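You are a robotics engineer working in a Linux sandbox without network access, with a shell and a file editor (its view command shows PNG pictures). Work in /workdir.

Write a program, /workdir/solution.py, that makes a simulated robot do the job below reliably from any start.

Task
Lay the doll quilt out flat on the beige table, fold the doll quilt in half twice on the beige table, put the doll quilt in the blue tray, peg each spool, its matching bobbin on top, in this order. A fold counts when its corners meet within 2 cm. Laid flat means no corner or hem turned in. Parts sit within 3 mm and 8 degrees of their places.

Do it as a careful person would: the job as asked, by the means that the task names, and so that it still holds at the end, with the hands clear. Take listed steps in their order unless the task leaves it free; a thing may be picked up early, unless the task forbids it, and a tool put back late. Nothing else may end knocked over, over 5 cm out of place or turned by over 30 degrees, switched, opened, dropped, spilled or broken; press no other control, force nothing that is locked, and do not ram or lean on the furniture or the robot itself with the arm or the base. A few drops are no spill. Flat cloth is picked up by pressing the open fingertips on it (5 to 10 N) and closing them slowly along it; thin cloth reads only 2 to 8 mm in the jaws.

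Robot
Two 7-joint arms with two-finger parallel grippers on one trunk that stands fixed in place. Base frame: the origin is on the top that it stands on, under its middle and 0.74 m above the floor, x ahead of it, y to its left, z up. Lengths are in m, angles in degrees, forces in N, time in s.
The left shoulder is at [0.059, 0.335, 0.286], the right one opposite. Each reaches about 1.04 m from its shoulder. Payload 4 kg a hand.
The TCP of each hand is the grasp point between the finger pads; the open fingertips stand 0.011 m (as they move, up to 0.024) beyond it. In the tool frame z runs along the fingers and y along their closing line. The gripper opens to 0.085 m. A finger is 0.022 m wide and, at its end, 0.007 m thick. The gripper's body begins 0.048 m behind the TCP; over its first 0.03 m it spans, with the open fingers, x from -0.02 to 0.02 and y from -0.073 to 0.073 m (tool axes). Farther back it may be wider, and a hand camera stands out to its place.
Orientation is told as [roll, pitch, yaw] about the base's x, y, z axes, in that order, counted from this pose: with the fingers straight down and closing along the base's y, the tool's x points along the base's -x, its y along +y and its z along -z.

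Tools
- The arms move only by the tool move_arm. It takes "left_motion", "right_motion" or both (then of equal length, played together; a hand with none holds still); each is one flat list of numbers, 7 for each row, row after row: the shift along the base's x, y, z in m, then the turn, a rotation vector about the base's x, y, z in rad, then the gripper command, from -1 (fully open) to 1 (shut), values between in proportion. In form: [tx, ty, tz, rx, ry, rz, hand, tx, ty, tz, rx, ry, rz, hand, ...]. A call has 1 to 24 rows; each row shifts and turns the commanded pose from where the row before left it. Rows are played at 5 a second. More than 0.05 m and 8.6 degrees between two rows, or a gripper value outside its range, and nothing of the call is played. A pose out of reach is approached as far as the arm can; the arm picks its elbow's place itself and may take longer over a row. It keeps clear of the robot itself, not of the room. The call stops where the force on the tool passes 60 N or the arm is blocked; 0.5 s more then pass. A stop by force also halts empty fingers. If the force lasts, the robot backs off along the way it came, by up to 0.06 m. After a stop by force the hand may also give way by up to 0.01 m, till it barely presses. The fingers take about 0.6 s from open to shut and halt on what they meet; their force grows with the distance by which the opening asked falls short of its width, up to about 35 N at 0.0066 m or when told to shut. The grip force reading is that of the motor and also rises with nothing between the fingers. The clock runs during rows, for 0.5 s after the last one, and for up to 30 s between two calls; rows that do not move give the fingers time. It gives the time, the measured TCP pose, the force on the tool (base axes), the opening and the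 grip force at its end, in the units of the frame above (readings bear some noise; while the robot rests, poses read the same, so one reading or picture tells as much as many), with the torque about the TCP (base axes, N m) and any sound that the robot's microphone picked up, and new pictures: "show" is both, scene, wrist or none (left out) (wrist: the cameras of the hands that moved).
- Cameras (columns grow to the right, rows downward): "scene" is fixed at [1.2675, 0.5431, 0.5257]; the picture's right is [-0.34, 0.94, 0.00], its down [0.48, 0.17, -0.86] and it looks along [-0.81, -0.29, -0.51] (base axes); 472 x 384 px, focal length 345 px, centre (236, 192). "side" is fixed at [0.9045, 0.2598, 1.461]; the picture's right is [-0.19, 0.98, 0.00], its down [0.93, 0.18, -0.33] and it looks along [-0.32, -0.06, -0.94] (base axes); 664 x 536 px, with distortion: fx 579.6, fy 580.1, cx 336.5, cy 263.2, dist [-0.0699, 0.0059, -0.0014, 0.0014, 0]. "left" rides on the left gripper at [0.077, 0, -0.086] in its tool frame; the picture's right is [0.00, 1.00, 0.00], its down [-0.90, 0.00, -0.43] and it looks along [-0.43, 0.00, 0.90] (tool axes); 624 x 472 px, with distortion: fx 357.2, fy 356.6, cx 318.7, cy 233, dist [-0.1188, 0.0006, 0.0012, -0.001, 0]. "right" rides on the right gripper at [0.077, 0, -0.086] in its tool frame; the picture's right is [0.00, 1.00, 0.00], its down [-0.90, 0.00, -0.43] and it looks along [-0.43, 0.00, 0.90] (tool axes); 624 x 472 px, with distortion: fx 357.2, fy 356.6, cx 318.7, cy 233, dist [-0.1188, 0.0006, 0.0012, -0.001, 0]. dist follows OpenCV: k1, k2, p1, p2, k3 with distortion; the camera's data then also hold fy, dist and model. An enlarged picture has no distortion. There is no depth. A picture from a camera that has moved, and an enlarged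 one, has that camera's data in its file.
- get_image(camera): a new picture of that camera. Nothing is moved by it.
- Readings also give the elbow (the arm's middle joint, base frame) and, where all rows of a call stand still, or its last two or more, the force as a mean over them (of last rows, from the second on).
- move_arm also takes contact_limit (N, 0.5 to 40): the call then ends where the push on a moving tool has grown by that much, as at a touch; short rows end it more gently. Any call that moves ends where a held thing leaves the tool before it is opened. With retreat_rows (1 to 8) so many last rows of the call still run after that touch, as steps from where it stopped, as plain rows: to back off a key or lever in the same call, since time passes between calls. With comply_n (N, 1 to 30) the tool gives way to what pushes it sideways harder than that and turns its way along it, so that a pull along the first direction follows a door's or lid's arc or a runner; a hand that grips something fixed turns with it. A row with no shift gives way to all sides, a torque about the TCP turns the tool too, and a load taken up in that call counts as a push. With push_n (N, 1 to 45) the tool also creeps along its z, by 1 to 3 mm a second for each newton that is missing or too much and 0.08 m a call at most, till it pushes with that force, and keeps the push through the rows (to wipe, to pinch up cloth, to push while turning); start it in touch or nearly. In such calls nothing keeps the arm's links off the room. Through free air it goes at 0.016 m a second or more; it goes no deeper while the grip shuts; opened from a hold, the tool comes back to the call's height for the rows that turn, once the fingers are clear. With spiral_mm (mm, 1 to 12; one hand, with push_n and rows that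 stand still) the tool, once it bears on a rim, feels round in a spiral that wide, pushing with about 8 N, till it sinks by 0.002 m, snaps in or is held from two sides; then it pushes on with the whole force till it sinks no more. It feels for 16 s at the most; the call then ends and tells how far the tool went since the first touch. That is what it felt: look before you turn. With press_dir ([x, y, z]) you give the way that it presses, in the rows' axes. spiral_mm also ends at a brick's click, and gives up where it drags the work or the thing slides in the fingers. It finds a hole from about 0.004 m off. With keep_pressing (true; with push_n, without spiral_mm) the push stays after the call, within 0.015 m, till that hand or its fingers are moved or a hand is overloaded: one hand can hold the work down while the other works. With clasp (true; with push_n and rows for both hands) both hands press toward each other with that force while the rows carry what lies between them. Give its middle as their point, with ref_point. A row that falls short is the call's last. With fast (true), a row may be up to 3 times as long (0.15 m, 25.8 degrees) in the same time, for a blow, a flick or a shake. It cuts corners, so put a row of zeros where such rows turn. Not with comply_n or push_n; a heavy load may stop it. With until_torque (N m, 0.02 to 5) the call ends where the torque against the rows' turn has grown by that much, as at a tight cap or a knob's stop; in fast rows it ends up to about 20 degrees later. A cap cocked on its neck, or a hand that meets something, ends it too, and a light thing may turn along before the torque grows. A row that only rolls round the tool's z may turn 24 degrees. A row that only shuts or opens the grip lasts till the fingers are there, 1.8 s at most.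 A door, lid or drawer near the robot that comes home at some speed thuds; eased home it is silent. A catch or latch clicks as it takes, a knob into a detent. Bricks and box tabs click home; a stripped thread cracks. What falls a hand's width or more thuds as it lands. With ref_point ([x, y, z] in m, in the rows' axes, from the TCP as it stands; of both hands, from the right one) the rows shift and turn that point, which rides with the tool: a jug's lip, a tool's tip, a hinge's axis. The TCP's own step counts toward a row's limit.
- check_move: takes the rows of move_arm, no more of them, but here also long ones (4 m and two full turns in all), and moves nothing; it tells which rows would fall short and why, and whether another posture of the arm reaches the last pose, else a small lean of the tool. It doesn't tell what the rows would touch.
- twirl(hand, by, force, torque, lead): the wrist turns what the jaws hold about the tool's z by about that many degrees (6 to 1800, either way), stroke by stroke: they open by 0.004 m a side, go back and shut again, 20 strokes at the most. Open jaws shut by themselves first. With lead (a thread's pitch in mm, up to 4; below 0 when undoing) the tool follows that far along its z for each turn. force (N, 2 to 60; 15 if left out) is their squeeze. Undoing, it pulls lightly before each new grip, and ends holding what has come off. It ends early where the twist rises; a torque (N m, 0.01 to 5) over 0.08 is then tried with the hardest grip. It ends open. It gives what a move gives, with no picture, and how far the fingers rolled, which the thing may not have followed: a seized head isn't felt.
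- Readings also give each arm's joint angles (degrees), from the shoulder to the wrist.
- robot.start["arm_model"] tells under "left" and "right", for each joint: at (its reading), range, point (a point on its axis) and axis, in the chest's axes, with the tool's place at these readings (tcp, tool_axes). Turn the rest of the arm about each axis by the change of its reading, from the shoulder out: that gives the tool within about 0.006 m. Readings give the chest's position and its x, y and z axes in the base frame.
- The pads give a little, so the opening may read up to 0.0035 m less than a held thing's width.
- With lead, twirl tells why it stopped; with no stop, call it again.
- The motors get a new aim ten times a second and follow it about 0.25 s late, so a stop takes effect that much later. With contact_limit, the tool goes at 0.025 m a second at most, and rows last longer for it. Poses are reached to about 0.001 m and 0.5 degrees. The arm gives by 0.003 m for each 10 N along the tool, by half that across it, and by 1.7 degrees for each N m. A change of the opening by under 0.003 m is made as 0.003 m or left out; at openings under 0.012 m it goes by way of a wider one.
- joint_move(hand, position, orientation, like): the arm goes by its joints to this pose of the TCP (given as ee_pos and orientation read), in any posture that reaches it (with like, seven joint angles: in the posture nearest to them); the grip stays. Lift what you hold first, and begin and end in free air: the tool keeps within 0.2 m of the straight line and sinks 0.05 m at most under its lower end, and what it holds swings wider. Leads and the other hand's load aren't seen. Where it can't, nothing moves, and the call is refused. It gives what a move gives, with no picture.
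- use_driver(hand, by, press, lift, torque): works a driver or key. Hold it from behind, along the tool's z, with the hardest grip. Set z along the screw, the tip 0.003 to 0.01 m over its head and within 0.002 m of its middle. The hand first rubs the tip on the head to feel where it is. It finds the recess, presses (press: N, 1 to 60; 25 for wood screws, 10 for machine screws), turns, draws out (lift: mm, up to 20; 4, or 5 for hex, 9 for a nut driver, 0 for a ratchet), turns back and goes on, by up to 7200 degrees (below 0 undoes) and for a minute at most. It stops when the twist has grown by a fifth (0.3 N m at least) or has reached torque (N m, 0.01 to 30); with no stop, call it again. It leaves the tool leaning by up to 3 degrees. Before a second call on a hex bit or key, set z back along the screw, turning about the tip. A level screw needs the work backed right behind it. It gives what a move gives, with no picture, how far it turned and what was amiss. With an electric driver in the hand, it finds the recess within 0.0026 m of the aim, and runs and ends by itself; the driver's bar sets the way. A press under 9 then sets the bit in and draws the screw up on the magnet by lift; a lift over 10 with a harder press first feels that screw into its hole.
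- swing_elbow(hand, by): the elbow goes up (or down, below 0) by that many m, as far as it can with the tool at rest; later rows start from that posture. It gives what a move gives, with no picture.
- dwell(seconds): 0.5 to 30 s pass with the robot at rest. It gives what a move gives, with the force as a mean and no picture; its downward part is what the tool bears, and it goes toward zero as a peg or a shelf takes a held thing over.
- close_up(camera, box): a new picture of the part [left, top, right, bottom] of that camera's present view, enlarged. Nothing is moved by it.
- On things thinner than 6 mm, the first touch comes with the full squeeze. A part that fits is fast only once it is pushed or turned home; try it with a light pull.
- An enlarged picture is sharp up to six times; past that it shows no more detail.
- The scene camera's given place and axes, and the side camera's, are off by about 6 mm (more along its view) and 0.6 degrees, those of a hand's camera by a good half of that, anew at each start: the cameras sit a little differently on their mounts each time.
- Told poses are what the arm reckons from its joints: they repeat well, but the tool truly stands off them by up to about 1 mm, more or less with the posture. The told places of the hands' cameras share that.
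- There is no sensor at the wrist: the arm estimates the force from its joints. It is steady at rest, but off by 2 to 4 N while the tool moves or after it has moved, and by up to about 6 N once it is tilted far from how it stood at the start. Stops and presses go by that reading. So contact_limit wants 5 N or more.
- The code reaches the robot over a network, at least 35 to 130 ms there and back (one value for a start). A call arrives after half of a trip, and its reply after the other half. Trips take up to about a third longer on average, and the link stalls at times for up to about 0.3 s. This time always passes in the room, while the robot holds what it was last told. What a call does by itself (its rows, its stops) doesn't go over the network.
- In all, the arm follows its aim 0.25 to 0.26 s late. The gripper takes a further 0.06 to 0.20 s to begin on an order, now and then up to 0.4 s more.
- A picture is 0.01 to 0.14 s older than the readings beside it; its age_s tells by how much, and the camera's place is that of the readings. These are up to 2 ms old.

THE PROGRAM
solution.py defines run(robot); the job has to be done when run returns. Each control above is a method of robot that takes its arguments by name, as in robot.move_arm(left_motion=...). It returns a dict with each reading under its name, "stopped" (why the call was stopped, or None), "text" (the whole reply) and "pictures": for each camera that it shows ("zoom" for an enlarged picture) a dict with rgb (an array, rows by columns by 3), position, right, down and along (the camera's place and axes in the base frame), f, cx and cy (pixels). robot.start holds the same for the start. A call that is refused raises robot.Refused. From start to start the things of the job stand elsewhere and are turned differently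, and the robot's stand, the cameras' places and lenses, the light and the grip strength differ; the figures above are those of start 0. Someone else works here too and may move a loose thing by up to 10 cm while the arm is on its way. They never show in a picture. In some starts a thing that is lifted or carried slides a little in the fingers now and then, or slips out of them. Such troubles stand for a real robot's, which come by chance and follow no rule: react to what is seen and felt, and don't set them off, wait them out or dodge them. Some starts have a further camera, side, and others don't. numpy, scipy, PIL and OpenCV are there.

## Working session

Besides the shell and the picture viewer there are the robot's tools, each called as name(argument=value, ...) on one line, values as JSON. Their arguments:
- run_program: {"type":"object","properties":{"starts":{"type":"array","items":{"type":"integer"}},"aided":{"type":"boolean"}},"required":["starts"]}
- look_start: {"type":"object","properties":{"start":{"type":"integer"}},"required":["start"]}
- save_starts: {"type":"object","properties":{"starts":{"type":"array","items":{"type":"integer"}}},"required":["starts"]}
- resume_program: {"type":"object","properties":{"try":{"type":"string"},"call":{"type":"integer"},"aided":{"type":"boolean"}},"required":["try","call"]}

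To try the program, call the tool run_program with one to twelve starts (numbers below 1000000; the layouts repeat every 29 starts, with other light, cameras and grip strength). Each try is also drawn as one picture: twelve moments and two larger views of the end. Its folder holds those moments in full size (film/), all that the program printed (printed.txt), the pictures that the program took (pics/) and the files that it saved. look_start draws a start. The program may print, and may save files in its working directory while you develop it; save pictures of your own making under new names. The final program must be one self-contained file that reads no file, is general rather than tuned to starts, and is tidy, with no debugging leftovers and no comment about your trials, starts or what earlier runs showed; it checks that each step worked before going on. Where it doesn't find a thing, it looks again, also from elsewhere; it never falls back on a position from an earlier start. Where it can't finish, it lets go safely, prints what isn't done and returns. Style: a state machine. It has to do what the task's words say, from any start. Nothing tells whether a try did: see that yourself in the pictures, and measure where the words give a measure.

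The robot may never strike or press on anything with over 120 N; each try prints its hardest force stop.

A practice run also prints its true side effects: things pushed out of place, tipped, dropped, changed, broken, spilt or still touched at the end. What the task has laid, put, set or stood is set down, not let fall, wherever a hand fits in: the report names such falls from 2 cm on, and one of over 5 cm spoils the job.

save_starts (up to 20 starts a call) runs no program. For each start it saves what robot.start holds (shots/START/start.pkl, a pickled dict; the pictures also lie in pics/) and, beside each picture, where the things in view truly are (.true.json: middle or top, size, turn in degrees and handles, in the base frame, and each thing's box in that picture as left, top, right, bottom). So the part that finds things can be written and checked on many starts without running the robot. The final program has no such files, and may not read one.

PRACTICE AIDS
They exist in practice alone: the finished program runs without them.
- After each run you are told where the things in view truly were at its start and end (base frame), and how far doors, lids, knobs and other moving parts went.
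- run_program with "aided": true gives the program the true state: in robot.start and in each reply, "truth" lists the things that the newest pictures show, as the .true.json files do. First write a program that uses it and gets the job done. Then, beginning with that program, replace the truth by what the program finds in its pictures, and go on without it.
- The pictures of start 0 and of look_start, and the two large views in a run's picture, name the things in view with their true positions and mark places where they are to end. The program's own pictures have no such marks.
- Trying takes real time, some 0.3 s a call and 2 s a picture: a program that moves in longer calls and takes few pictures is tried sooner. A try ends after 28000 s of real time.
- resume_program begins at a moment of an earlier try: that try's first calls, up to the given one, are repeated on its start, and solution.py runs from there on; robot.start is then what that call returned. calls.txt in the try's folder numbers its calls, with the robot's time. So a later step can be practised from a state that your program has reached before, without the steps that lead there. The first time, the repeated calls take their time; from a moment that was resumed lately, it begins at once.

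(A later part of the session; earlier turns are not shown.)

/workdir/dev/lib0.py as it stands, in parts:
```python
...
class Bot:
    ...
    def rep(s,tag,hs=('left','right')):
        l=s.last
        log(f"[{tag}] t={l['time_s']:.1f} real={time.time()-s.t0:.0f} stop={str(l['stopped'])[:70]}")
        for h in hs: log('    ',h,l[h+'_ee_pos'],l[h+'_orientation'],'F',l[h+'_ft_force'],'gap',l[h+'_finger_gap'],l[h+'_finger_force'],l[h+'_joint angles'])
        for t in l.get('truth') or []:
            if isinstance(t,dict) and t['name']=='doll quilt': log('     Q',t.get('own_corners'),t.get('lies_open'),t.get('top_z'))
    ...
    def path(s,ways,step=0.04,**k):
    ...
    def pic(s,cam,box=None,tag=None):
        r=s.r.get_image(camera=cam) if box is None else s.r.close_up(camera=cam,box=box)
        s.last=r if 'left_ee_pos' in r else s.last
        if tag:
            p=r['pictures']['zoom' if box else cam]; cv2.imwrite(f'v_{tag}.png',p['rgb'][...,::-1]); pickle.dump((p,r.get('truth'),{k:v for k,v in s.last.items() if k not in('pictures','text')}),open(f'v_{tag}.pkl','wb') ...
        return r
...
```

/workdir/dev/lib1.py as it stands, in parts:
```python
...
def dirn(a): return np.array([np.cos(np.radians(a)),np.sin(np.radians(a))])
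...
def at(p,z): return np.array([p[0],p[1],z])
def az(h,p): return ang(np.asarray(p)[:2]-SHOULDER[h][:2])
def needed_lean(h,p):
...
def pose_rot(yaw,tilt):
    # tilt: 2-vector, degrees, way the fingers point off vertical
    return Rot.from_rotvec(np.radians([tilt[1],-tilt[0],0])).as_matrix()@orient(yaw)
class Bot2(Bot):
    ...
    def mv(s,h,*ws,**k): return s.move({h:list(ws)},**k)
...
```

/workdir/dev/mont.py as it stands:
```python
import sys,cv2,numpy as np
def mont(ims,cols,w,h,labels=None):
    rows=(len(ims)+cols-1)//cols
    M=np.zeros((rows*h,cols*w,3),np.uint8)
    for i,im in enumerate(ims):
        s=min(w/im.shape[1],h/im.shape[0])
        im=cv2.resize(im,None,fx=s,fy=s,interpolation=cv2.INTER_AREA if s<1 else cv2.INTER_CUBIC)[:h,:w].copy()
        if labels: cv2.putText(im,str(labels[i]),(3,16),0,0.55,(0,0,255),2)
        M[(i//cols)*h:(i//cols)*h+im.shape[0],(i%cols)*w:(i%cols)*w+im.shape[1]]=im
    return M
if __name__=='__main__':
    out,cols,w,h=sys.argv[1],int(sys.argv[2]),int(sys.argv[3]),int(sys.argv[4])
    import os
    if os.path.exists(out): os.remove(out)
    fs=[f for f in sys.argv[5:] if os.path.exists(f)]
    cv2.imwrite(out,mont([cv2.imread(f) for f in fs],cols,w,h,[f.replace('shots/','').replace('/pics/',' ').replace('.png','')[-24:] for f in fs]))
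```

View /workdir/view/a.png

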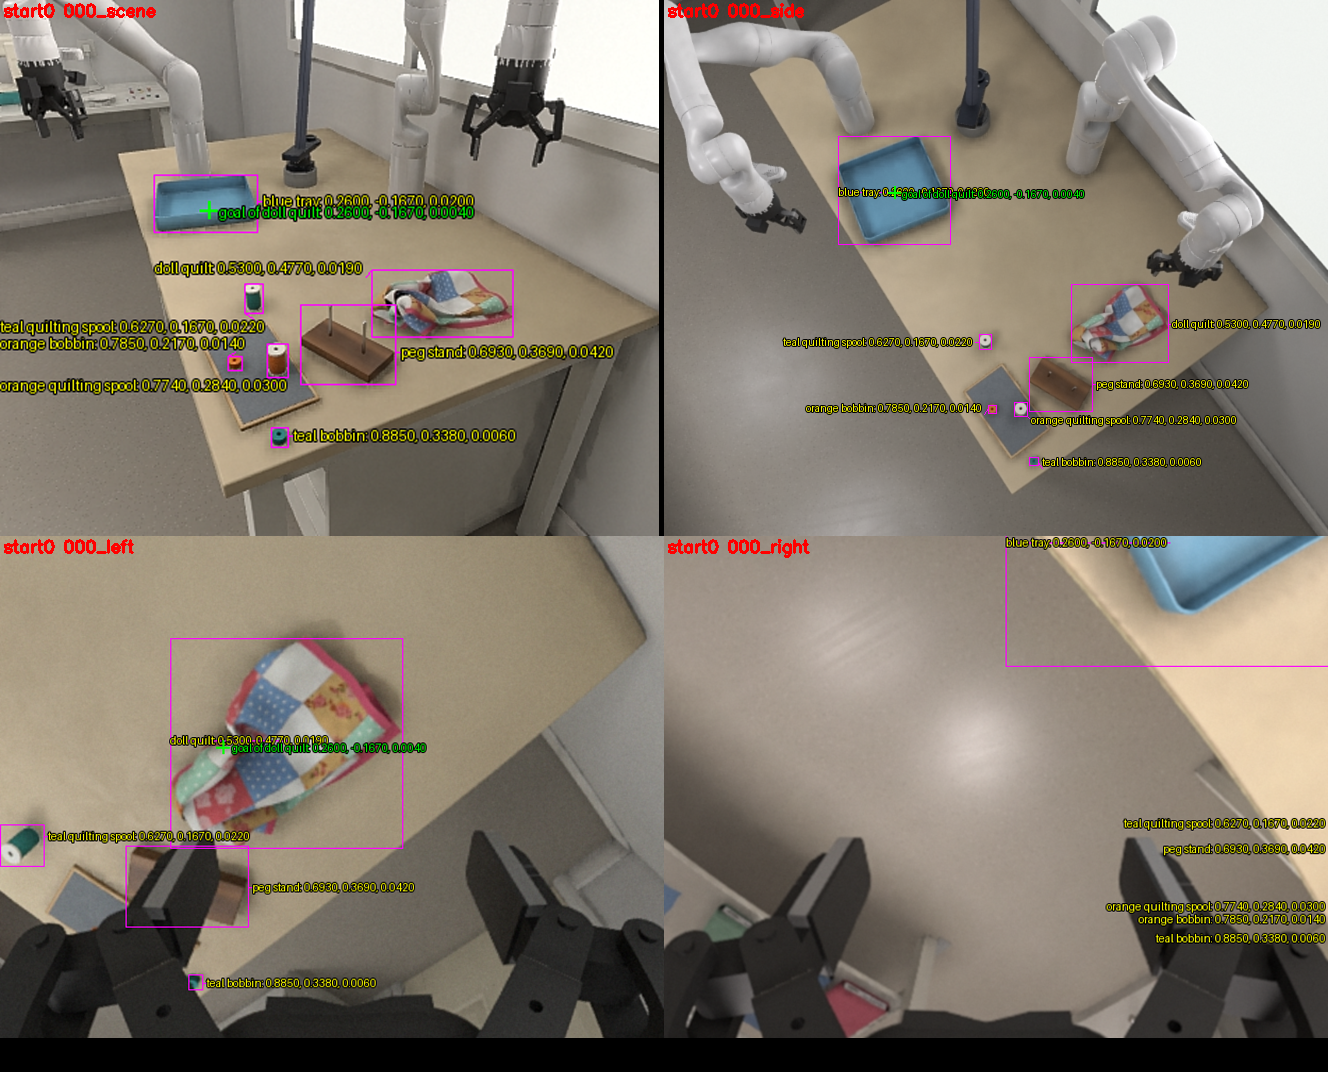

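```bash
cd /workdir; python3 - <<'E'
import json,glob
names=set()
for s in range(32):
    T=json.load(open(f'shots/{s}/pics/000_scene.true.json'))['things']
    d={t['name']:t for t in T}
    names|=set(d)
    f=lambda n:(d[n]['centre'],d[n].get('tilt')) if n in d else None
    uv=lambda n:'(%.3f %.3f z%.3f t%s)'%((d[n]['centre'][0]+d[n]['centre'][1])*.7071,(d[n]['centre'][1]-d[n]['centre'][0])*.7071,d[n]['centre'][2],d[n].get('tilt','')) if n in d else None
    c=json.load(open(f'shots/{s}/pics/000_scene.json'))
    print(s,*[uv(n) for n in('peg stand','teal quilting spool','teal bobbin','orange quilting spool','orange bobbin','doll quilt','blue tray')],d['peg stand']['size'],d['peg stand']['yaw'])
print(names); print(c)
E
cat > dev/e13.py <<'E'
U,V=dirn(45),dirn(135)
def cam_at(b,h,c,z,yaw,lean=25.5):
    R=pose_rot(yaw,-lean*dirn(yaw)); p=at(c,z)-R@np.array([0.077,0,-0.086])
    b.mv(h,dict(p=p,yaw=yaw,tilt=-lean*dirn(yaw),gap=0.085))
def run(robot):
    b=Bot2(robot)
    T={t['name']:t for t in robot.start['truth']}
    cam_at(b,'left',U*0.66-V*0.25,0.44,-135); b.pic('left',tag='a'); b.rep('a',['left'])
    cam_at(b,'left',U*0.40-V*0.2,0.44,-135); b.pic('left',tag='b'); b.rep('b',['left'])
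    c=np.array(T['peg stand']['centre'][:2]); y=az('left',c)+180
    cam_at(b,'left',c+dirn(y)*0.03,0.27,y); b.pic('left',tag='c'); b.pic('left',box=[212,80,412,230],tag='d'); b.rep('c',['left'])
    cam_at(b,'left',c-dirn(y)*0.09,0.25,y,0); b.pic('left',tag='e'); b.rep('e',['left'])
    for i,n in enumerate(('teal quilting spool','teal bobbin','orange quilting spool','orange bobbin')):
        c=np.array(T[n]['centre'][:2]); y=az('left',c)+180
        l=max(25.5,needed_lean('left',at(c,0.14)))
        cam_at(b,'left',c,0.25,y,l); b.pic('left',tag='p%d'%i); b.rep(n,['left'])
E
cat dev/lib0.py dev/lib1.py dev/e13.py > solution.py
```

```text
0 (0.751 -0.229 z0.042 t0) (0.561 -0.325 z0.022 t0) (0.865 -0.387 z0.006 t0) (0.748 -0.346 z0.030 t0) (0.709 -0.402 z0.014 t0) (0.712 -0.037 z0.019 t) (0.066 -0.302 z0.020 t0) [0.14, 0.07, 0.083] 70.0
1 (0.715 -0.226 z0.042 t0) (0.868 -0.429 z0.022 t0) (0.631 -0.356 z0.014 t0) (0.737 -0.348 z0.030 t0) (0.701 -0.406 z0.014 t0) (0.697 0.004 z0.022 t) (0.021 -0.291 z0.020 t0) [0.14, 0.07, 0.083] 39.0
2 (0.757 -0.228 z0.042 t0) (0.864 -0.402 z0.022 t0) (0.617 -0.279 z0.006 t0) (0.748 -0.358 z0.030 t0) (0.701 -0.408 z0.014 t0) (0.694 -0.062 z0.016 t) (0.051 -0.283 z0.020 t0) [0.14, 0.07, 0.083] 57.0
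3 (0.711 -0.255 z0.042 t0) (0.646 -0.387 z0.030 t0) (0.859 -0.261 z0.006 t0) (0.749 -0.353 z0.030 t0) (0.706 -0.406 z0.014 t0) (0.709 -0.077 z0.018 t) (0.089 -0.290 z0.020 t0) [0.14, 0.07, 0.083] 47.0
4 (0.701 -0.229 z0.042 t0) (0.800 -0.391 z0.030 t0) (0.483 -0.411 z0.006 t0) (0.750 -0.343 z0.030 t0) (0.708 -0.397 z0.014 t0) (0.694 -0.069 z0.020 t) (0.047 -0.270 z0.020 t0) [0.14, 0.07, 0.083] 38.0
5 (0.710 -0.259 z0.042 t0) (0.640 -0.374 z0.030 t0) (0.797 -0.129 z0.006 t0) (0.748 -0.349 z0.030 t0) (0.706 -0.403 z0.014 t0) (0.702 -0.030 z0.017 t) (0.079 -0.301 z0.020 t0) [0.14, 0.07, 0.083] 40.0
6 (0.711 -0.212 z0.042 t0) (0.821 -0.247 z0.022 t0) (0.530 -0.173 z0.006 t0) (0.755 -0.346 z0.030 t0) (0.713 -0.400 z0.014 t0) (0.781 -0.052 z0.021 t) (0.032 -0.291 z0.020 t0) [0.14, 0.07, 0.083] 42.0
7 (0.709 -0.243 z0.042 t0) (0.704 -0.457 z0.022 t0) (0.814 -0.145 z0.006 t0) (0.755 -0.346 z0.030 t0) (0.713 -0.400 z0.014 t0) (0.673 -0.051 z0.022 t) (0.093 -0.243 z0.020 t0) [0.14, 0.07, 0.083] 56.0
8 (0.704 -0.219 z0.042 t0) (0.655 -0.382 z0.030 t0) (0.503 -0.402 z0.006 t0) (0.761 -0.339 z0.030 t0) (0.719 -0.394 z0.014 t0) (0.762 -0.066 z0.021 t) (0.057 -0.264 z0.020 t0) [0.14, 0.07, 0.083] 30.0
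9 (0.687 -0.210 z0.042 t0) (0.672 -0.390 z0.030 t0) (0.715 -0.320 z0.014 t0) (0.759 -0.341 z0.030 t0) (0.721 -0.397 z0.014 t0) (0.762 -0.040 z0.017 t) (0.057 -0.242 z0.020 t0) [0.14, 0.07, 0.083] 59.0
10 (0.687 -0.211 z0.042 t0) (0.649 -0.395 z0.030 t0) (0.682 -0.333 z0.014 t0) (0.748 -0.346 z0.030 t0) (0.701 -0.397 z0.014 t0) (0.693 -0.030 z0.020 t) (0.032 -0.250 z0.020 t0) [0.14, 0.07, 0.083] 38.0
11 (0.721 -0.229 z0.042 t0) (0.535 -0.191 z0.022 t0) (0.872 -0.384 z0.006 t0) (0.755 -0.346 z0.030 t0) (0.713 -0.400 z0.014 t0) (0.708 0.005 z0.020 t) (0.076 -0.260 z0.020 t0) [0.14, 0.07, 0.083] 30.0
12 (0.730 -0.248 z0.042 t0) (0.645 -0.371 z0.030 t0) (0.814 -0.457 z0.006 t0) (0.755 -0.346 z0.030 t0) (0.713 -0.400 z0.014 t0) (0.704 -0.061 z0.018 t) (0.064 -0.234 z0.020 t0) [0.14, 0.07, 0.083] 56.0
13 (0.718 -0.227 z0.042 t0) (0.858 -0.231 z0.022 t0) (0.663 -0.424 z0.014 t0) (0.752 -0.350 z0.030 t0) (0.710 -0.403 z0.014 t0) (0.719 0.008 z0.017 t) (0.042 -0.250 z0.020 t0) [0.14, 0.07, 0.083] 54.0
14 (0.745 -0.215 z0.042 t0) (0.865 -0.257 z0.022 t0) (0.500 -0.233 z0.006 t0) (0.755 -0.351 z0.030 t0) (0.710 -0.402 z0.014 t0) (0.709 -0.082 z0.014 t) (0.022 -0.275 z0.020 t0) [0.14, 0.07, 0.083] 44.0
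15 (0.753 -0.227 z0.042 t0) (0.706 -0.333 z0.030 t0) (0.540 -0.411 z0.006 t0) (0.763 -0.353 z0.030 t0) (0.725 -0.409 z0.014 t0) (0.764 -0.054 z0.020 t) (0.021 -0.239 z0.020 t0) [0.14, 0.07, 0.083] 47.0
16 (0.718 -0.236 z0.042 t0) (0.825 -0.459 z0.022 t0) (0.670 -0.330 z0.014 t0) (0.755 -0.346 z0.030 t0) (0.713 -0.400 z0.014 t0) (0.726 -0.018 z0.019 t) (0.021 -0.286 z0.020 t0) [0.14, 0.07, 0.083] 30.0
17 (0.699 -0.221 z0.042 t0) (0.823 -0.250 z0.022 t0) (0.867 -0.382 z0.006 t0) (0.755 -0.346 z0.030 t0) (0.713 -0.400 z0.014 t0) (0.687 -0.064 z0.021 t) (0.088 -0.308 z0.020 t0) [0.14, 0.07, 0.083] 48.0
18 (0.738 -0.227 z0.042 t0) (0.810 -0.296 z0.013 t90) (0.648 -0.419 z0.014 t0) (0.753 -0.353 z0.030 t0) (0.706 -0.402 z0.014 t0) (0.706 -0.076 z0.021 t) (0.031 -0.303 z0.020 t0) [0.14, 0.07, 0.083] 35.0
19 (0.750 -0.253 z0.042 t0) (0.672 -0.397 z0.030 t0) (0.687 -0.322 z0.014 t0) (0.771 -0.349 z0.030 t0) (0.730 -0.404 z0.014 t0) (0.740 -0.057 z0.022 t) (0.057 -0.280 z0.020 t0) [0.14, 0.07, 0.083] 44.0
20 (0.727 -0.249 z0.042 t0) (0.875 -0.402 z0.022 t0) (0.770 -0.173 z0.006 t0) (0.755 -0.346 z0.030 t0) (0.713 -0.400 z0.014 t0) (0.721 -0.023 z0.018 t) (0.059 -0.241 z0.020 t0) [0.14, 0.07, 0.083] 44.0
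21 (0.716 -0.233 z0.042 t0) (0.647 -0.455 z0.022 t0) (0.496 -0.356 z0.006 t0) (0.755 -0.346 z0.030 t0) (0.713 -0.400 z0.014 t0) (0.754 -0.044 z0.020 t) (0.091 -0.300 z0.020 t0) [0.14, 0.07, 0.083] 23.0
22 (0.687 -0.219 z0.042 t0) (0.854 -0.416 z0.022 t0) (0.692 -0.339 z0.014 t0) (0.755 -0.346 z0.030 t0) (0.713 -0.400 z0.014 t0) (0.701 0.001 z0.022 t) (0.042 -0.295 z0.020 t0) [0.14, 0.07, 0.083] 66.0
23 (0.728 -0.231 z0.042 t0) (0.498 -0.171 z0.022 t0) (0.647 -0.426 z0.010 t34) (0.774 -0.342 z0.030 t0) (0.729 -0.392 z0.014 t0) (0.693 -0.054 z0.019 t) (0.079 -0.280 z0.020 t0) [0.14, 0.07, 0.083] 36.0
24 (0.739 -0.226 z0.042 t0) (0.580 -0.211 z0.022 t0) (0.631 -0.383 z0.014 t0) (0.752 -0.340 z0.030 t0) (0.708 -0.392 z0.014 t0) (0.708 -0.066 z0.021 t) (0.040 -0.245 z0.020 t0) [0.14, 0.07, 0.083] 27.0
25 (0.742 -0.211 z0.042 t0) (0.497 -0.429 z0.022 t0) (0.588 -0.407 z0.006 t0) (0.766 -0.342 z0.030 t0) (0.732 -0.401 z0.014 t0) (0.704 -0.032 z0.018 t) (0.065 -0.240 z0.020 t0) [0.14, 0.07, 0.083] 38.0
26 (0.701 -0.260 z0.042 t0) (0.837 -0.255 z0.022 t0) (0.854 -0.314 z0.006 t0) (0.755 -0.346 z0.030 t0) (0.713 -0.400 z0.014 t0) (0.677 -0.059 z0.021 t) (0.040 -0.249 z0.020 t0) [0.14, 0.07, 0.083] 47.0
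27 (0.735 -0.263 z0.042 t0) (0.590 -0.236 z0.022 t0) (0.539 -0.231 z0.006 t0) (0.747 -0.354 z0.030 t0) (0.705 -0.408 z0.014 t0) (0.696 -0.037 z0.019 t) (0.085 -0.288 z0.020 t0) [0.14, 0.07, 0.083] 46.0
28 (0.750 -0.216 z0.042 t0) (0.865 -0.247 z0.022 t0) (0.685 -0.316 z0.014 t0) (0.755 -0.346 z0.030 t0) (0.713 -0.400 z0.014 t0) (0.673 -0.049 z0.023 t) (0.024 -0.287 z0.020 t0) [0.14, 0.07, 0.083] 53.0
29 (0.751 -0.229 z0.042 t0) (0.561 -0.325 z0.022 t0) (0.865 -0.387 z0.006 t0) (0.748 -0.346 z0.030 t0) (0.709 -0.402 z0.014 t0) (0.712 -0.037 z0.019 t) (0.066 -0.302 z0.020 t0) [0.14, 0.07, 0.083] 70.0
30 (0.715 -0.226 z0.042 t0) (0.868 -0.429 z0.022 t0) (0.631 -0.356 z0.014 t0) (0.737 -0.348 z0.030 t0) (0.701 -0.406 z0.014 t0) (0.697 0.004 z0.022 t) (0.021 -0.291 z0.020 t0) [0.14, 0.07, 0.083] 39.0
31 (0.757 -0.228 z0.042 t0) (0.864 -0.402 z0.022 t0) (0.617 -0.279 z0.006 t0) (0.748 -0.358 z0.030 t0) (0.701 -0.408 z0.014 t0) (0.694 -0.062 z0.016 t) (0.051 -0.283 z0.020 t0) [0.14, 0.07, 0.083] 57.0
{'doll quilt', 'basket', 'teal quilting spool', 'peg stand', 'orange bobbin', 'blue tray', 'orange quilting spool', 'teal bobbin', 'beige table'}
{'position': [1.3684, 0.0433, 0.5454], 'right': [0.1269, 0.9919, 0.0], 'down': [0.4736, -0.0606, -0.8787], 'along': [-0.8716, 0.1115, -0.4774], 'f': 336.5, 'cx': 236.0, 'cy': 192.0, 'age_s': 0.029}
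```

run_program(starts=[0,2,7,10,13,18,21,23,24,27], aided=true)

```text
start 0: the program ran to its end; ended at 19 s after 17 calls; force stops 0; side effects: none; picture: runs/020_start0/film.png
truly, at the start (base frame, m): doll quilt middle [0.53, 0.477, 0.019], its own corners [[0.569, 0.499, 0.003], [0.582, 0.421, 0.001], [0.423, 0.541, 0.001], [0.497, 0.623, 0.001]], 26% lying open; beige table top [0.172, 0.082, 0.0], turned 45.0 degrees; basket top [0.26, -0.167, 0.004], turned 35.0 degrees; peg stand middle [0.693, 0.369, 0.042], turned 70.0 degrees; teal quilting spool middle [0.627, 0.167, 0.022], turned -77.0 degrees; teal bobbin middle [0.885, 0.338, 0.006], turned -5.0 degrees; orange quilting spool middle [0.774, 0.284, 0.03], turned 47.0 degrees; orange bobbin middle [0.785, 0.217, 0.014], turned 47.0 degrees; blue tray middle [0.26, -0.167, 0.02], turned 35.0 degrees
truly, at the end (base frame, m): doll quilt middle [0.53, 0.477, 0.019], its own corners [[0.569, 0.499, 0.003], [0.582, 0.421, 0.001], [0.423, 0.541, 0.001], [0.497, 0.623, 0.001]], 26% lying open; beige table top [0.172, 0.082, 0.0], turned 45.0 degrees; basket top [0.26, -0.167, 0.004], turned 35.0 degrees; peg stand middle [0.693, 0.369, 0.042], turned 70.0 degrees; teal quilting spool middle [0.627, 0.167, 0.022], turned -77.0 degrees; teal bobbin middle [0.885, 0.338, 0.006], turned -5.0 degrees; orange quilting spool middle [0.774, 0.284, 0.03], turned 47.0 degrees; orange bobbin middle [0.785, 0.217, 0.014], turned 47.0 degrees; peg stand parts board middle [0.78, 0.251, 0.004], turned 47.0 degrees; blue tray middle [0.26, -0.167, 0.02], turned 35.0 degrees

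start 2: the program ran to its end; ended at 18 s after 17 calls; force stops 0; side effects: none; picture: runs/020_start2/film.png
truly, at the start (base frame, m): doll quilt middle [0.535, 0.447, 0.016], its own corners [[0.569, 0.455, 0.006], [0.591, 0.393, 0.001], [0.407, 0.473, 0.008], [0.51, 0.605, 0.002]], 31% lying open; beige table top [0.172, 0.082, 0.0], turned 45.0 degrees; basket top [0.236, -0.164, 0.004], turned 22.0 degrees; peg stand middle [0.696, 0.374, 0.042], turned 57.0 degrees; teal quilting spool middle [0.895, 0.327, 0.022], turned -23.0 degrees; teal bobbin middle [0.633, 0.239, 0.006], turned -6.0 degrees; orange quilting spool middle [0.782, 0.276, 0.03], turned 39.0 degrees; orange bobbin middle [0.784, 0.207, 0.014], turned 39.0 degrees; blue tray middle [0.236, -0.164, 0.02], turned 22.0 degrees
truly, at the end (base frame, m): doll quilt middle [0.535, 0.447, 0.016], its own corners [[0.569, 0.455, 0.006], [0.591, 0.393, 0.001], [0.407, 0.473, 0.008], [0.51, 0.605, 0.002]], 31% lying open; beige table top [0.172, 0.082, 0.0], turned 45.0 degrees; basket top [0.236, -0.164, 0.004], turned 22.0 degrees; peg stand middle [0.696, 0.374, 0.042], turned 57.0 degrees; teal quilting spool middle [0.895, 0.327, 0.022], turned -23.0 degrees; teal bobbin middle [0.633, 0.239, 0.006], turned -6.0 degrees; orange quilting spool middle [0.782, 0.276, 0.03], turned 39.0 degrees; orange bobbin middle [0.784, 0.207, 0.014], turned 39.0 degrees; peg stand parts board middle [0.784, 0.242, 0.004], turned 39.0 degrees; blue tray middle [0.236, -0.164, 0.02], turned 22.0 degrees

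start 7: the program ran to its end; ended at 19 s after 17 calls; force stops 0; side effects: none; picture: runs/020_start7/film.png
truly, at the start (base frame, m): doll quilt middle [0.512, 0.44, 0.022], its own corners [[0.539, 0.43, 0.005], [0.549, 0.35, 0.001], [0.412, 0.477, 0.001], [0.537, 0.59, 0.001]], 28% lying open; beige table top [0.172, 0.082, 0.0], turned 45.0 degrees; basket top [0.238, -0.106, 0.004], turned 60.0 degrees; peg stand middle [0.673, 0.329, 0.042], turned 56.0 degrees; teal quilting spool middle [0.821, 0.175, 0.022], turned -26.0 degrees; teal bobbin middle [0.678, 0.473, 0.006], turned -171.0 degrees; orange quilting spool middle [0.779, 0.289, 0.03], turned 45.0 degrees; orange bobbin middle [0.787, 0.221, 0.014], turned 45.0 degrees; blue tray middle [0.238, -0.106, 0.02], turned 60.0 degrees
truly, at the end (base frame, m): doll quilt middle [0.512, 0.44, 0.022], its own corners [[0.539, 0.43, 0.005], [0.549, 0.35, 0.001], [0.412, 0.477, 0.001], [0.537, 0.59, 0.001]], 28% lying open; beige table top [0.172, 0.082, 0.0], turned 45.0 degrees; basket top [0.238, -0.106, 0.004], turned 60.0 degrees; peg stand middle [0.673, 0.329, 0.042], turned 56.0 degrees; teal quilting spool middle [0.821, 0.175, 0.022], turned -26.0 degrees; teal bobbin middle [0.678, 0.473, 0.006], turned -171.0 degrees; orange quilting spool middle [0.779, 0.289, 0.03], turned 45.0 degrees; orange bobbin middle [0.787, 0.221, 0.014], turned 45.0 degrees; peg stand parts board middle [0.784, 0.256, 0.004], turned 45.0 degrees; blue tray middle [0.238, -0.106, 0.02], turned 60.0 degrees

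start 10: the program ran to its end; ended at 17 s after 17 calls; force stops 0; side effects: none; picture: runs/020_start10/film.png
truly, at the start (base frame, m): doll quilt middle [0.511, 0.469, 0.02], its own corners [[0.557, 0.476, 0.001], [0.53, 0.386, 0.001], [0.4, 0.525, 0.001], [0.517, 0.623, 0.002]], 26% lying open; beige table top [0.172, 0.082, 0.0], turned 45.0 degrees; basket top [0.199, -0.154, 0.004], turned 40.0 degrees; peg stand middle [0.635, 0.337, 0.042], turned 38.0 degrees; teal quilting spool middle [0.738, 0.18, 0.03], turned 142.0 degrees; teal bobbin middle [0.718, 0.247, 0.014], turned 46.0 degrees; orange quilting spool middle [0.774, 0.284, 0.03], turned 40.0 degrees; orange bobbin middle [0.777, 0.215, 0.014], turned 40.0 degrees; blue tray middle [0.199, -0.154, 0.02], turned 40.0 degrees
truly, at the end (base frame, m): doll quilt middle [0.511, 0.469, 0.02], its own corners [[0.557, 0.476, 0.001], [0.53, 0.386, 0.001], [0.4, 0.525, 0.001], [0.517, 0.623, 0.002]], 26% lying open; beige table top [0.172, 0.082, 0.0], turned 45.0 degrees; basket top [0.199, -0.154, 0.004], turned 40.0 degrees; peg stand middle [0.635, 0.337, 0.042], turned 38.0 degrees; teal quilting spool middle [0.738, 0.18, 0.03], turned 142.0 degrees; teal bobbin middle [0.718, 0.247, 0.014], turned 46.0 degrees; orange quilting spool middle [0.774, 0.284, 0.03], turned 40.0 degrees; orange bobbin middle [0.777, 0.215, 0.014], turned 40.0 degrees; peg stand parts board middle [0.776, 0.25, 0.004], turned 40.0 degrees; blue tray middle [0.199, -0.154, 0.02], turned 40.0 degrees

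start 13: the program ran to its end; ended at 16 s after 17 calls; force stops 0; side effects: none; picture: runs/020_start13/film.png
truly, at the start (base frame, m): doll quilt middle [0.503, 0.514, 0.017], its own corners [[0.537, 0.526, 0.001], [0.531, 0.442, 0.001], [0.372, 0.6, 0.001], [0.54, 0.656, 0.001]], 28% lying open; beige table top [0.172, 0.082, 0.0], turned 45.0 degrees; basket top [0.206, -0.147, 0.004], turned 24.0 degrees; peg stand middle [0.668, 0.347, 0.042], turned 54.0 degrees; teal quilting spool middle [0.77, 0.444, 0.022], turned -152.0 degrees; teal bobbin middle [0.769, 0.169, 0.014], turned 176.0 degrees; orange quilting spool middle [0.779, 0.284, 0.03], turned 45.0 degrees; orange bobbin middle [0.787, 0.217, 0.014], turned 45.0 degrees; blue tray middle [0.206, -0.147, 0.02], turned 24.0 degrees
truly, at the end (base frame, m): doll quilt middle [0.503, 0.514, 0.017], its own corners [[0.537, 0.526, 0.001], [0.531, 0.442, 0.001], [0.372, 0.6, 0.001], [0.54, 0.656, 0.001]], 28% lying open; beige table top [0.172, 0.082, 0.0], turned 45.0 degrees; basket top [0.206, -0.147, 0.004], turned 24.0 degrees; peg stand middle [0.626, 0.425, 0.042], turned 58.0 degrees; teal quilting spool middle [0.77, 0.444, 0.022], turned -152.0 degrees; teal bobbin middle [0.769, 0.169, 0.014], turned 176.0 degrees; orange quilting spool middle [0.779, 0.284, 0.03], turned 45.0 degrees; orange bobbin middle [0.787, 0.217, 0.014], turned 45.0 degrees; peg stand parts board middle [0.784, 0.251, 0.004], turned 45.0 degrees; blue tray middle [0.206, -0.147, 0.02], turned 24.0 degrees

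start 18: the program ran to its end; ended at 16 s after 17 calls; force stops 0; side effects: none; picture: runs/020_start18/film.png
truly, at the start (base frame, m): doll quilt middle [0.553, 0.446, 0.021], its own corners [[0.593, 0.469, 0.001], [0.584, 0.377, 0.001], [0.448, 0.509, 0.003], [0.599, 0.592, 0.002]], 29% lying open; beige table top [0.172, 0.082, 0.0], turned 45.0 degrees; basket top [0.236, -0.192, 0.004], turned 39.0 degrees; peg stand middle [0.682, 0.361, 0.042], turned 35.0 degrees; teal quilting spool middle [0.782, 0.363, 0.013], turned -161.0 degrees; teal bobbin middle [0.755, 0.162, 0.014], turned -110.0 degrees; orange quilting spool middle [0.782, 0.283, 0.03], turned 40.0 degrees; orange bobbin middle [0.784, 0.215, 0.014], turned 40.0 degrees; blue tray middle [0.236, -0.192, 0.02], turned 39.0 degrees
truly, at the end (base frame, m): doll quilt middle [0.553, 0.446, 0.021], its own corners [[0.593, 0.469, 0.001], [0.584, 0.377, 0.001], [0.448, 0.509, 0.003], [0.599, 0.592, 0.002]], 29% lying open; beige table top [0.172, 0.082, 0.0], turned 45.0 degrees; basket top [0.236, -0.192, 0.004], turned 39.0 degrees; peg stand middle [0.682, 0.361, 0.042], turned 35.0 degrees; teal quilting spool middle [0.782, 0.363, 0.013], turned -161.0 degrees; teal bobbin middle [0.755, 0.162, 0.014], turned -110.0 degrees; orange quilting spool middle [0.782, 0.283, 0.03], turned 40.0 degrees; orange bobbin middle [0.784, 0.215, 0.014], turned 40.0 degrees; peg stand parts board middle [0.784, 0.249, 0.004], turned 40.0 degrees; blue tray middle [0.236, -0.192, 0.02], turned 39.0 degrees

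start 21: the program ran to its end; ended at 17 s after 17 calls; force stops 0; side effects: none; picture: runs/020_start21/film.png
truly, at the start (base frame, m): doll quilt middle [0.564, 0.502, 0.02], its own corners [[0.619, 0.502, 0.001], [0.565, 0.43, 0.001], [0.47, 0.591, 0.001], [0.628, 0.642, 0.001]], 28% lying open; beige table top [0.172, 0.082, 0.0], turned 45.0 degrees; basket top [0.276, -0.148, 0.004], turned 61.0 degrees; peg stand middle [0.671, 0.341, 0.042], turned 23.0 degrees; teal quilting spool middle [0.779, 0.136, 0.022], turned 115.0 degrees; teal bobbin middle [0.603, 0.099, 0.006], turned 50.0 degrees; orange quilting spool middle [0.779, 0.289, 0.03], turned 45.0 degrees; orange bobbin middle [0.787, 0.221, 0.014], turned 45.0 degrees; blue tray middle [0.276, -0.148, 0.02], turned 61.0 degrees
truly, at the end (base frame, m): doll quilt middle [0.564, 0.502, 0.02], its own corners [[0.619, 0.502, 0.001], [0.565, 0.43, 0.001], [0.47, 0.591, 0.001], [0.628, 0.642, 0.001]], 28% lying open; beige table top [0.172, 0.082, 0.0], turned 45.0 degrees; basket top [0.276, -0.148, 0.004], turned 61.0 degrees; peg stand middle [0.671, 0.341, 0.042], turned 23.0 degrees; teal quilting spool middle [0.779, 0.136, 0.022], turned 115.0 degrees; teal bobbin middle [0.603, 0.099, 0.006], turned 50.0 degrees; orange quilting spool middle [0.779, 0.289, 0.03], turned 45.0 degrees; orange bobbin middle [0.787, 0.221, 0.014], turned 45.0 degrees; peg stand parts board middle [0.784, 0.256, 0.004], turned 45.0 degrees; blue tray middle [0.276, -0.148, 0.02], turned 61.0 degrees

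start 23: the program ran to its end; ended at 17 s after 17 calls; force stops 0; side effects: none; picture: runs/020_start23/film.png
truly, at the start (base frame, m): doll quilt middle [0.528, 0.452, 0.019], its own corners [[0.562, 0.46, 0.001], [0.578, 0.383, 0.001], [0.394, 0.448, 0.001], [0.484, 0.609, 0.001]], 31% lying open; beige table top [0.172, 0.082, 0.0], turned 45.0 degrees; basket top [0.254, -0.142, 0.004], turned 28.0 degrees; peg stand middle [0.678, 0.351, 0.042], turned 36.0 degrees; teal quilting spool middle [0.473, 0.231, 0.022], turned -85.0 degrees; teal bobbin middle [0.759, 0.156, 0.01], turned 28.0 degrees; orange quilting spool middle [0.789, 0.306, 0.03], turned 41.0 degrees; orange bobbin middle [0.793, 0.238, 0.014], turned 41.0 degrees; blue tray middle [0.254, -0.142, 0.02], turned 28.0 degrees
truly, at the end (base frame, m): doll quilt middle [0.528, 0.452, 0.019], its own corners [[0.562, 0.46, 0.001], [0.578, 0.383, 0.001], [0.394, 0.448, 0.001], [0.484, 0.609, 0.001]], 31% lying open; beige table top [0.172, 0.082, 0.0], turned 45.0 degrees; basket top [0.254, -0.142, 0.004], turned 28.0 degrees; peg stand middle [0.678, 0.351, 0.042], turned 36.0 degrees; teal quilting spool middle [0.473, 0.231, 0.022], turned -85.0 degrees; teal bobbin middle [0.759, 0.156, 0.01], turned 28.0 degrees; orange quilting spool middle [0.789, 0.306, 0.03], turned 41.0 degrees; orange bobbin middle [0.793, 0.238, 0.014], turned 41.0 degrees; peg stand parts board middle [0.792, 0.273, 0.004], turned 41.0 degrees; blue tray middle [0.254, -0.142, 0.02], turned 28.0 degrees

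start 24: the program ran to its end; ended at 21 s after 17 calls; force stops 0; side effects: none; picture: runs/020_start24/film.png
truly, at the start (base frame, m): doll quilt middle [0.547, 0.454, 0.021], its own corners [[0.601, 0.43, 0.001], [0.555, 0.366, 0.001], [0.457, 0.561, 0.001], [0.615, 0.584, 0.006]], 27% lying open; beige table top [0.172, 0.082, 0.0], turned 45.0 degrees; basket top [0.201, -0.145, 0.004], turned 57.0 degrees; peg stand middle [0.682, 0.363, 0.042], turned 27.0 degrees; teal quilting spool middle [0.559, 0.261, 0.022], turned -93.0 degrees; teal bobbin middle [0.717, 0.176, 0.014], turned -17.0 degrees; orange quilting spool middle [0.772, 0.291, 0.03], turned 43.0 degrees; orange bobbin middle [0.778, 0.223, 0.014], turned 43.0 degrees; blue tray middle [0.201, -0.145, 0.02], turned 57.0 degrees
truly, at the end (base frame, m): doll quilt middle [0.547, 0.454, 0.021], its own corners [[0.601, 0.43, 0.001], [0.555, 0.366, 0.001], [0.457, 0.561, 0.001], [0.615, 0.584, 0.006]], 27% lying open; beige table top [0.172, 0.082, 0.0], turned 45.0 degrees; basket top [0.201, -0.145, 0.004], turned 57.0 degrees; peg stand middle [0.682, 0.363, 0.042], turned 27.0 degrees; teal quilting spool middle [0.559, 0.261, 0.022], turned -93.0 degrees; teal bobbin middle [0.717, 0.176, 0.014], turned -17.0 degrees; orange quilting spool middle [0.772, 0.291, 0.03], turned 43.0 degrees; orange bobbin middle [0.778, 0.223, 0.014], turned 43.0 degrees; peg stand parts board middle [0.776, 0.258, 0.004], turned 43.0 degrees; blue tray middle [0.201, -0.145, 0.02], turned 57.0 degrees

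start 27: the program ran to its end; ended at 17 s after 17 calls; force stops 0; side effects: none; picture: runs/020_start27/film.png
truly, at the start (base frame, m): doll quilt middle [0.519, 0.466, 0.019], its own corners [[0.564, 0.468, 0.003], [0.551, 0.389, 0.001], [0.434, 0.515, 0.001], [0.505, 0.625, 0.002]], 27% lying open; beige table top [0.172, 0.082, 0.0], turned 45.0 degrees; basket top [0.264, -0.144, 0.004], turned 34.0 degrees; peg stand middle [0.706, 0.334, 0.042], turned 46.0 degrees; teal quilting spool middle [0.584, 0.25, 0.022], turned 21.0 degrees; teal bobbin middle [0.544, 0.218, 0.006], turned -96.0 degrees; orange quilting spool middle [0.779, 0.278, 0.03], turned 44.0 degrees; orange bobbin middle [0.787, 0.21, 0.014], turned 44.0 degrees; blue tray middle [0.264, -0.144, 0.02], turned 34.0 degrees
truly, at the end (base frame, m): doll quilt middle [0.519, 0.466, 0.019], its own corners [[0.564, 0.468, 0.003], [0.551, 0.389, 0.001], [0.434, 0.515, 0.001], [0.505, 0.625, 0.002]], 27% lying open; beige table top [0.172, 0.082, 0.0], turned 45.0 degrees; basket top [0.264, -0.144, 0.004], turned 34.0 degrees; peg stand middle [0.706, 0.334, 0.042], turned 46.0 degrees; teal quilting spool middle [0.584, 0.25, 0.022], turned 21.0 degrees; teal bobbin middle [0.544, 0.218, 0.006], turned -96.0 degrees; orange quilting spool middle [0.779, 0.278, 0.03], turned 44.0 degrees; orange bobbin middle [0.787, 0.21, 0.014], turned 44.0 degrees; peg stand parts board middle [0.784, 0.245, 0.004], turned 44.0 degrees; blue tray middle [0.264, -0.144, 0.02], turned 34.0 degrees
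```

```bash
cd /workdir; python3 dev/mont.py view/a.png 3 624 472 runs/020_start18/v_{a,b,c,d,e,p0,p1,p2,p3}.png; cat runs/020_start18/log.txt | grep -v Q | cut -c1-200
```

```text
[a] t=4.2 real=6 stop=None
     left [0.6218, 0.2652, 0.3289] [-0.2, 25.4, -135.0] F [-1.9, 3.2, 0.9] gap 0.0851 0.0 [18.3, 26.2, -0.5, 73.8, 24.5, 70.1, -70.2]
[b] t=6.2 real=11 stop=None
     left [0.4008, 0.1188, 0.3292] [0.2, 25.6, -134.8] F [-1.4, 1.9, 1.5] gap 0.0851 0.0 [44.7, 12.7, -7.8, 93.7, 27.7, 78.6, -104.3]
[c] t=8.6 real=16 stop=None
     left [0.6203, 0.3581, 0.1594] [0.2, 25.6, -177.2] F [-0.3, 0.6, 0.1] gap 0.0851 0.0 [-13.6, 29.5, -14.9, 104.9, 19.9, 21.8, -17.4]
[e] t=10.3 real=19 stop=None
     left [0.6948, 0.3616, 0.1638] [-0.2, 0.0, -177.3] F [-1.6, 0.7, 0.1] gap 0.0851 0.1 [-6.1, 52.1, -8.4, 51.6, 7.0, 76.7, -3.4]
[teal quilting spool] t=11.9 real=23 stop=None
     left [0.7504, 0.3621, 0.1395] [-0.1, 25.3, -177.3] F [0.2, 0.2, 1.0] gap 0.0851 0.1 [-6.7, 44.5, -7.2, 78.0, 9.6, 32.6, -6.9]
[teal bobbin] t=13.5 real=27 stop=None
     left [0.7224, 0.1692, 0.139] [0.0, 25.7, 166.2] F [1.4, 1.7, 1.5] gap 0.0851 0.0 [8.3, 43.5, -9.1, 80.8, 12.0, 30.7, -8.7]
[orange quilting spool] t=14.7 real=30 stop=None
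     left [0.7499, 0.2844, 0.1389] [0.5, 25.2, 176.4] F [0.7, 1.5, 0.7] gap 0.0851 0.1 [-1.0, 44.8, -8.0, 77.8, 9.5, 32.8, -6.6]
[orange bobbin] t=15.9 real=33 stop=None
     left [0.7521, 0.2203, 0.1399] [-0.3, 25.6, 171.2] F [0.2, 1.7, 0.2] gap 0.0851 0.0 [5.0, 45.6, -7.6, 75.9, 10.7, 33.5, -8.1]
```

View /workdir/view/a.png

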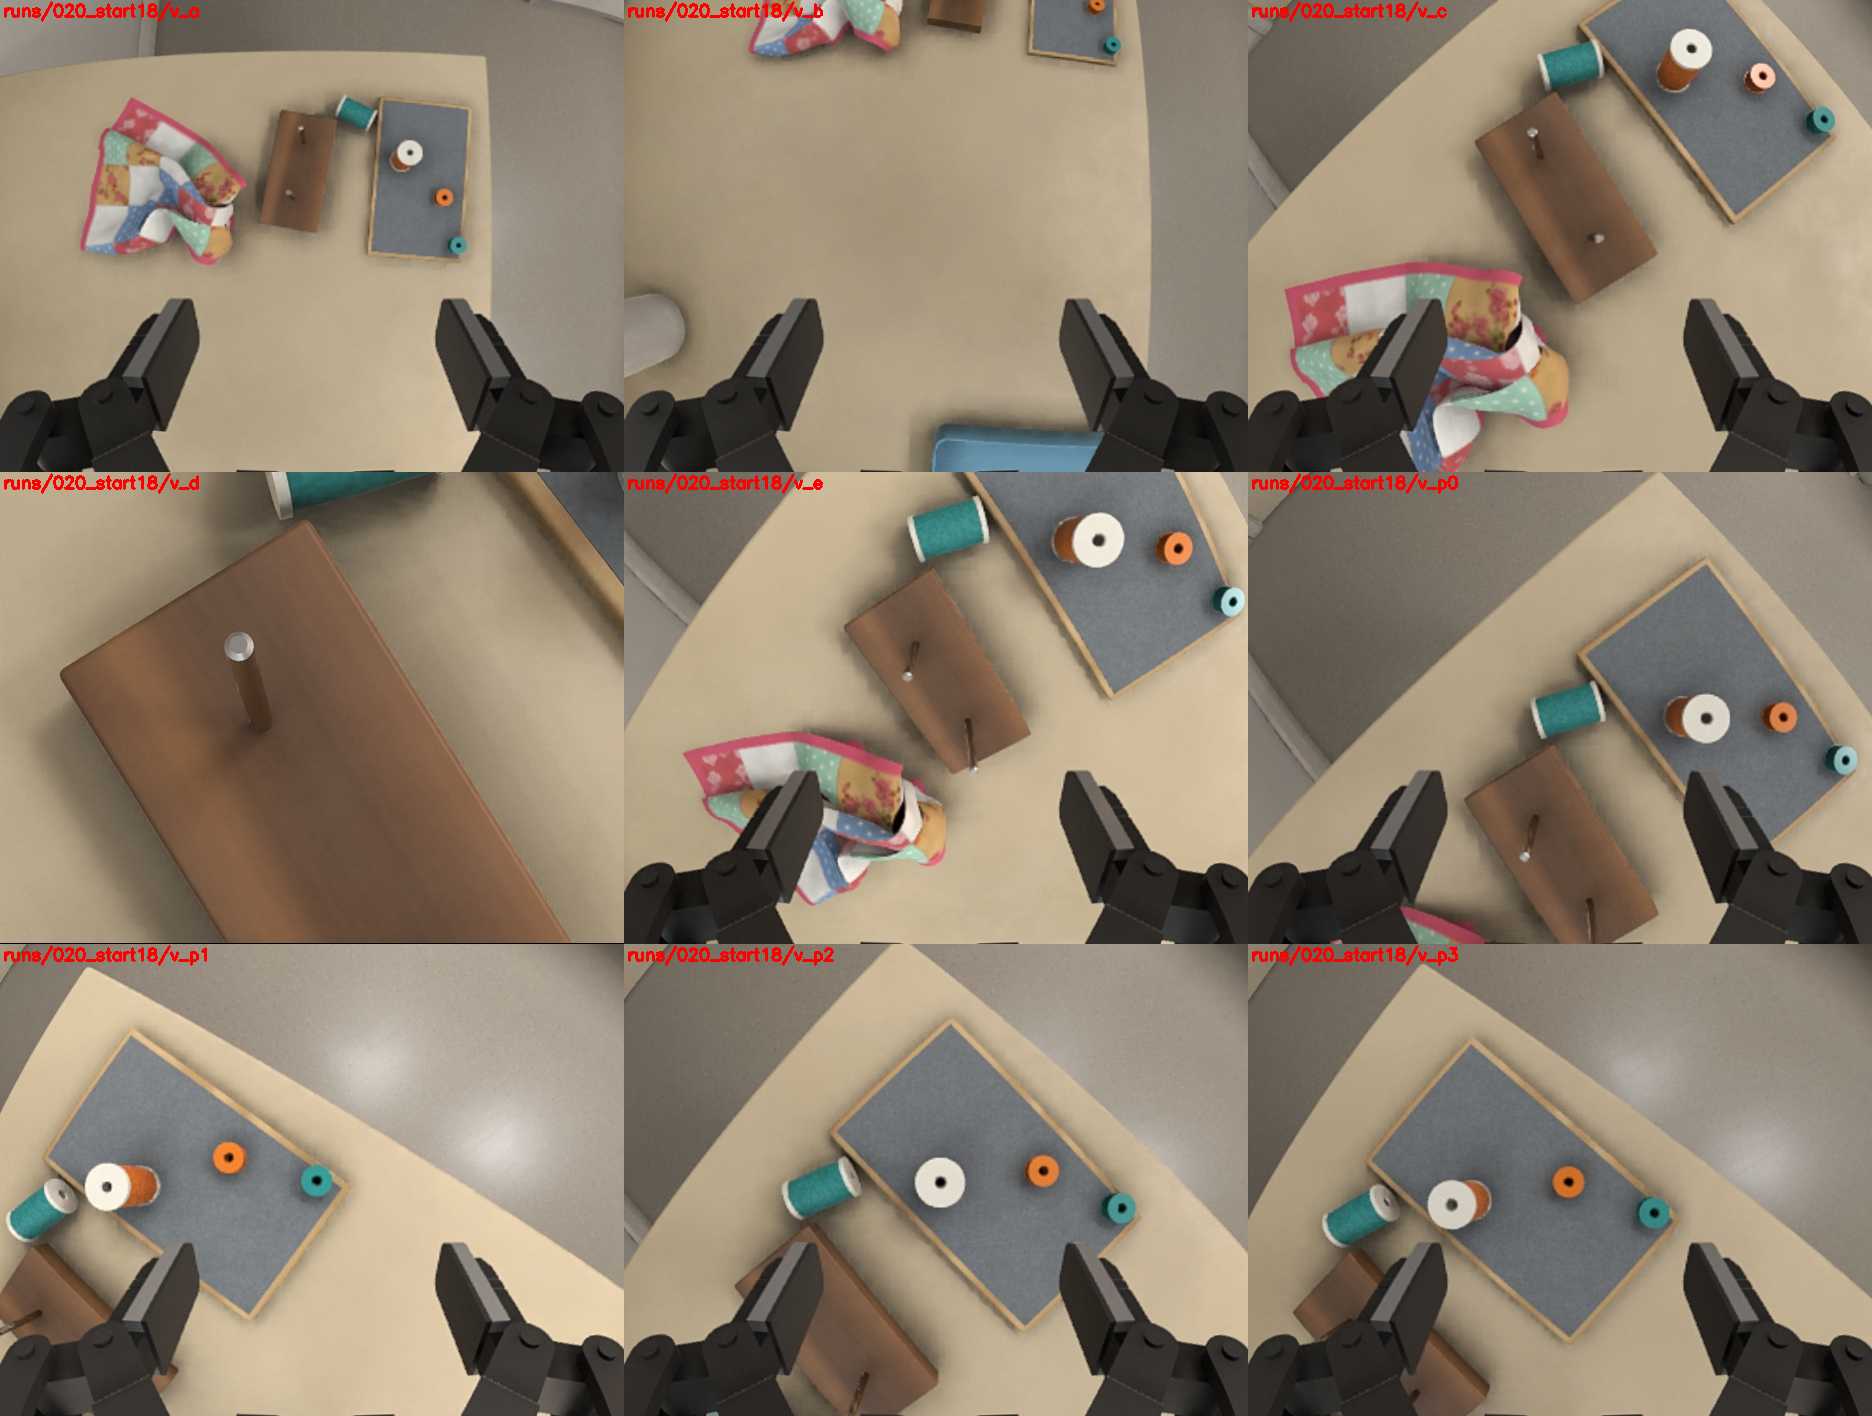

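```bash
cd /workdir; python3 - <<'E'
import sys; sys.path.insert(0,'dev')
from mont import mont
import cv2,glob
ims=[];lab=[]
for s in (0,2,7,10,13,21,23,24,27):
    ims.append(cv2.imread(f'runs/020_start{s}/v_a.png')[30:400,40:560]);lab.append(s)
cv2.imwrite('view/a.png',mont(ims,3,520,370,lab))
E
```

```text
(no output)
```

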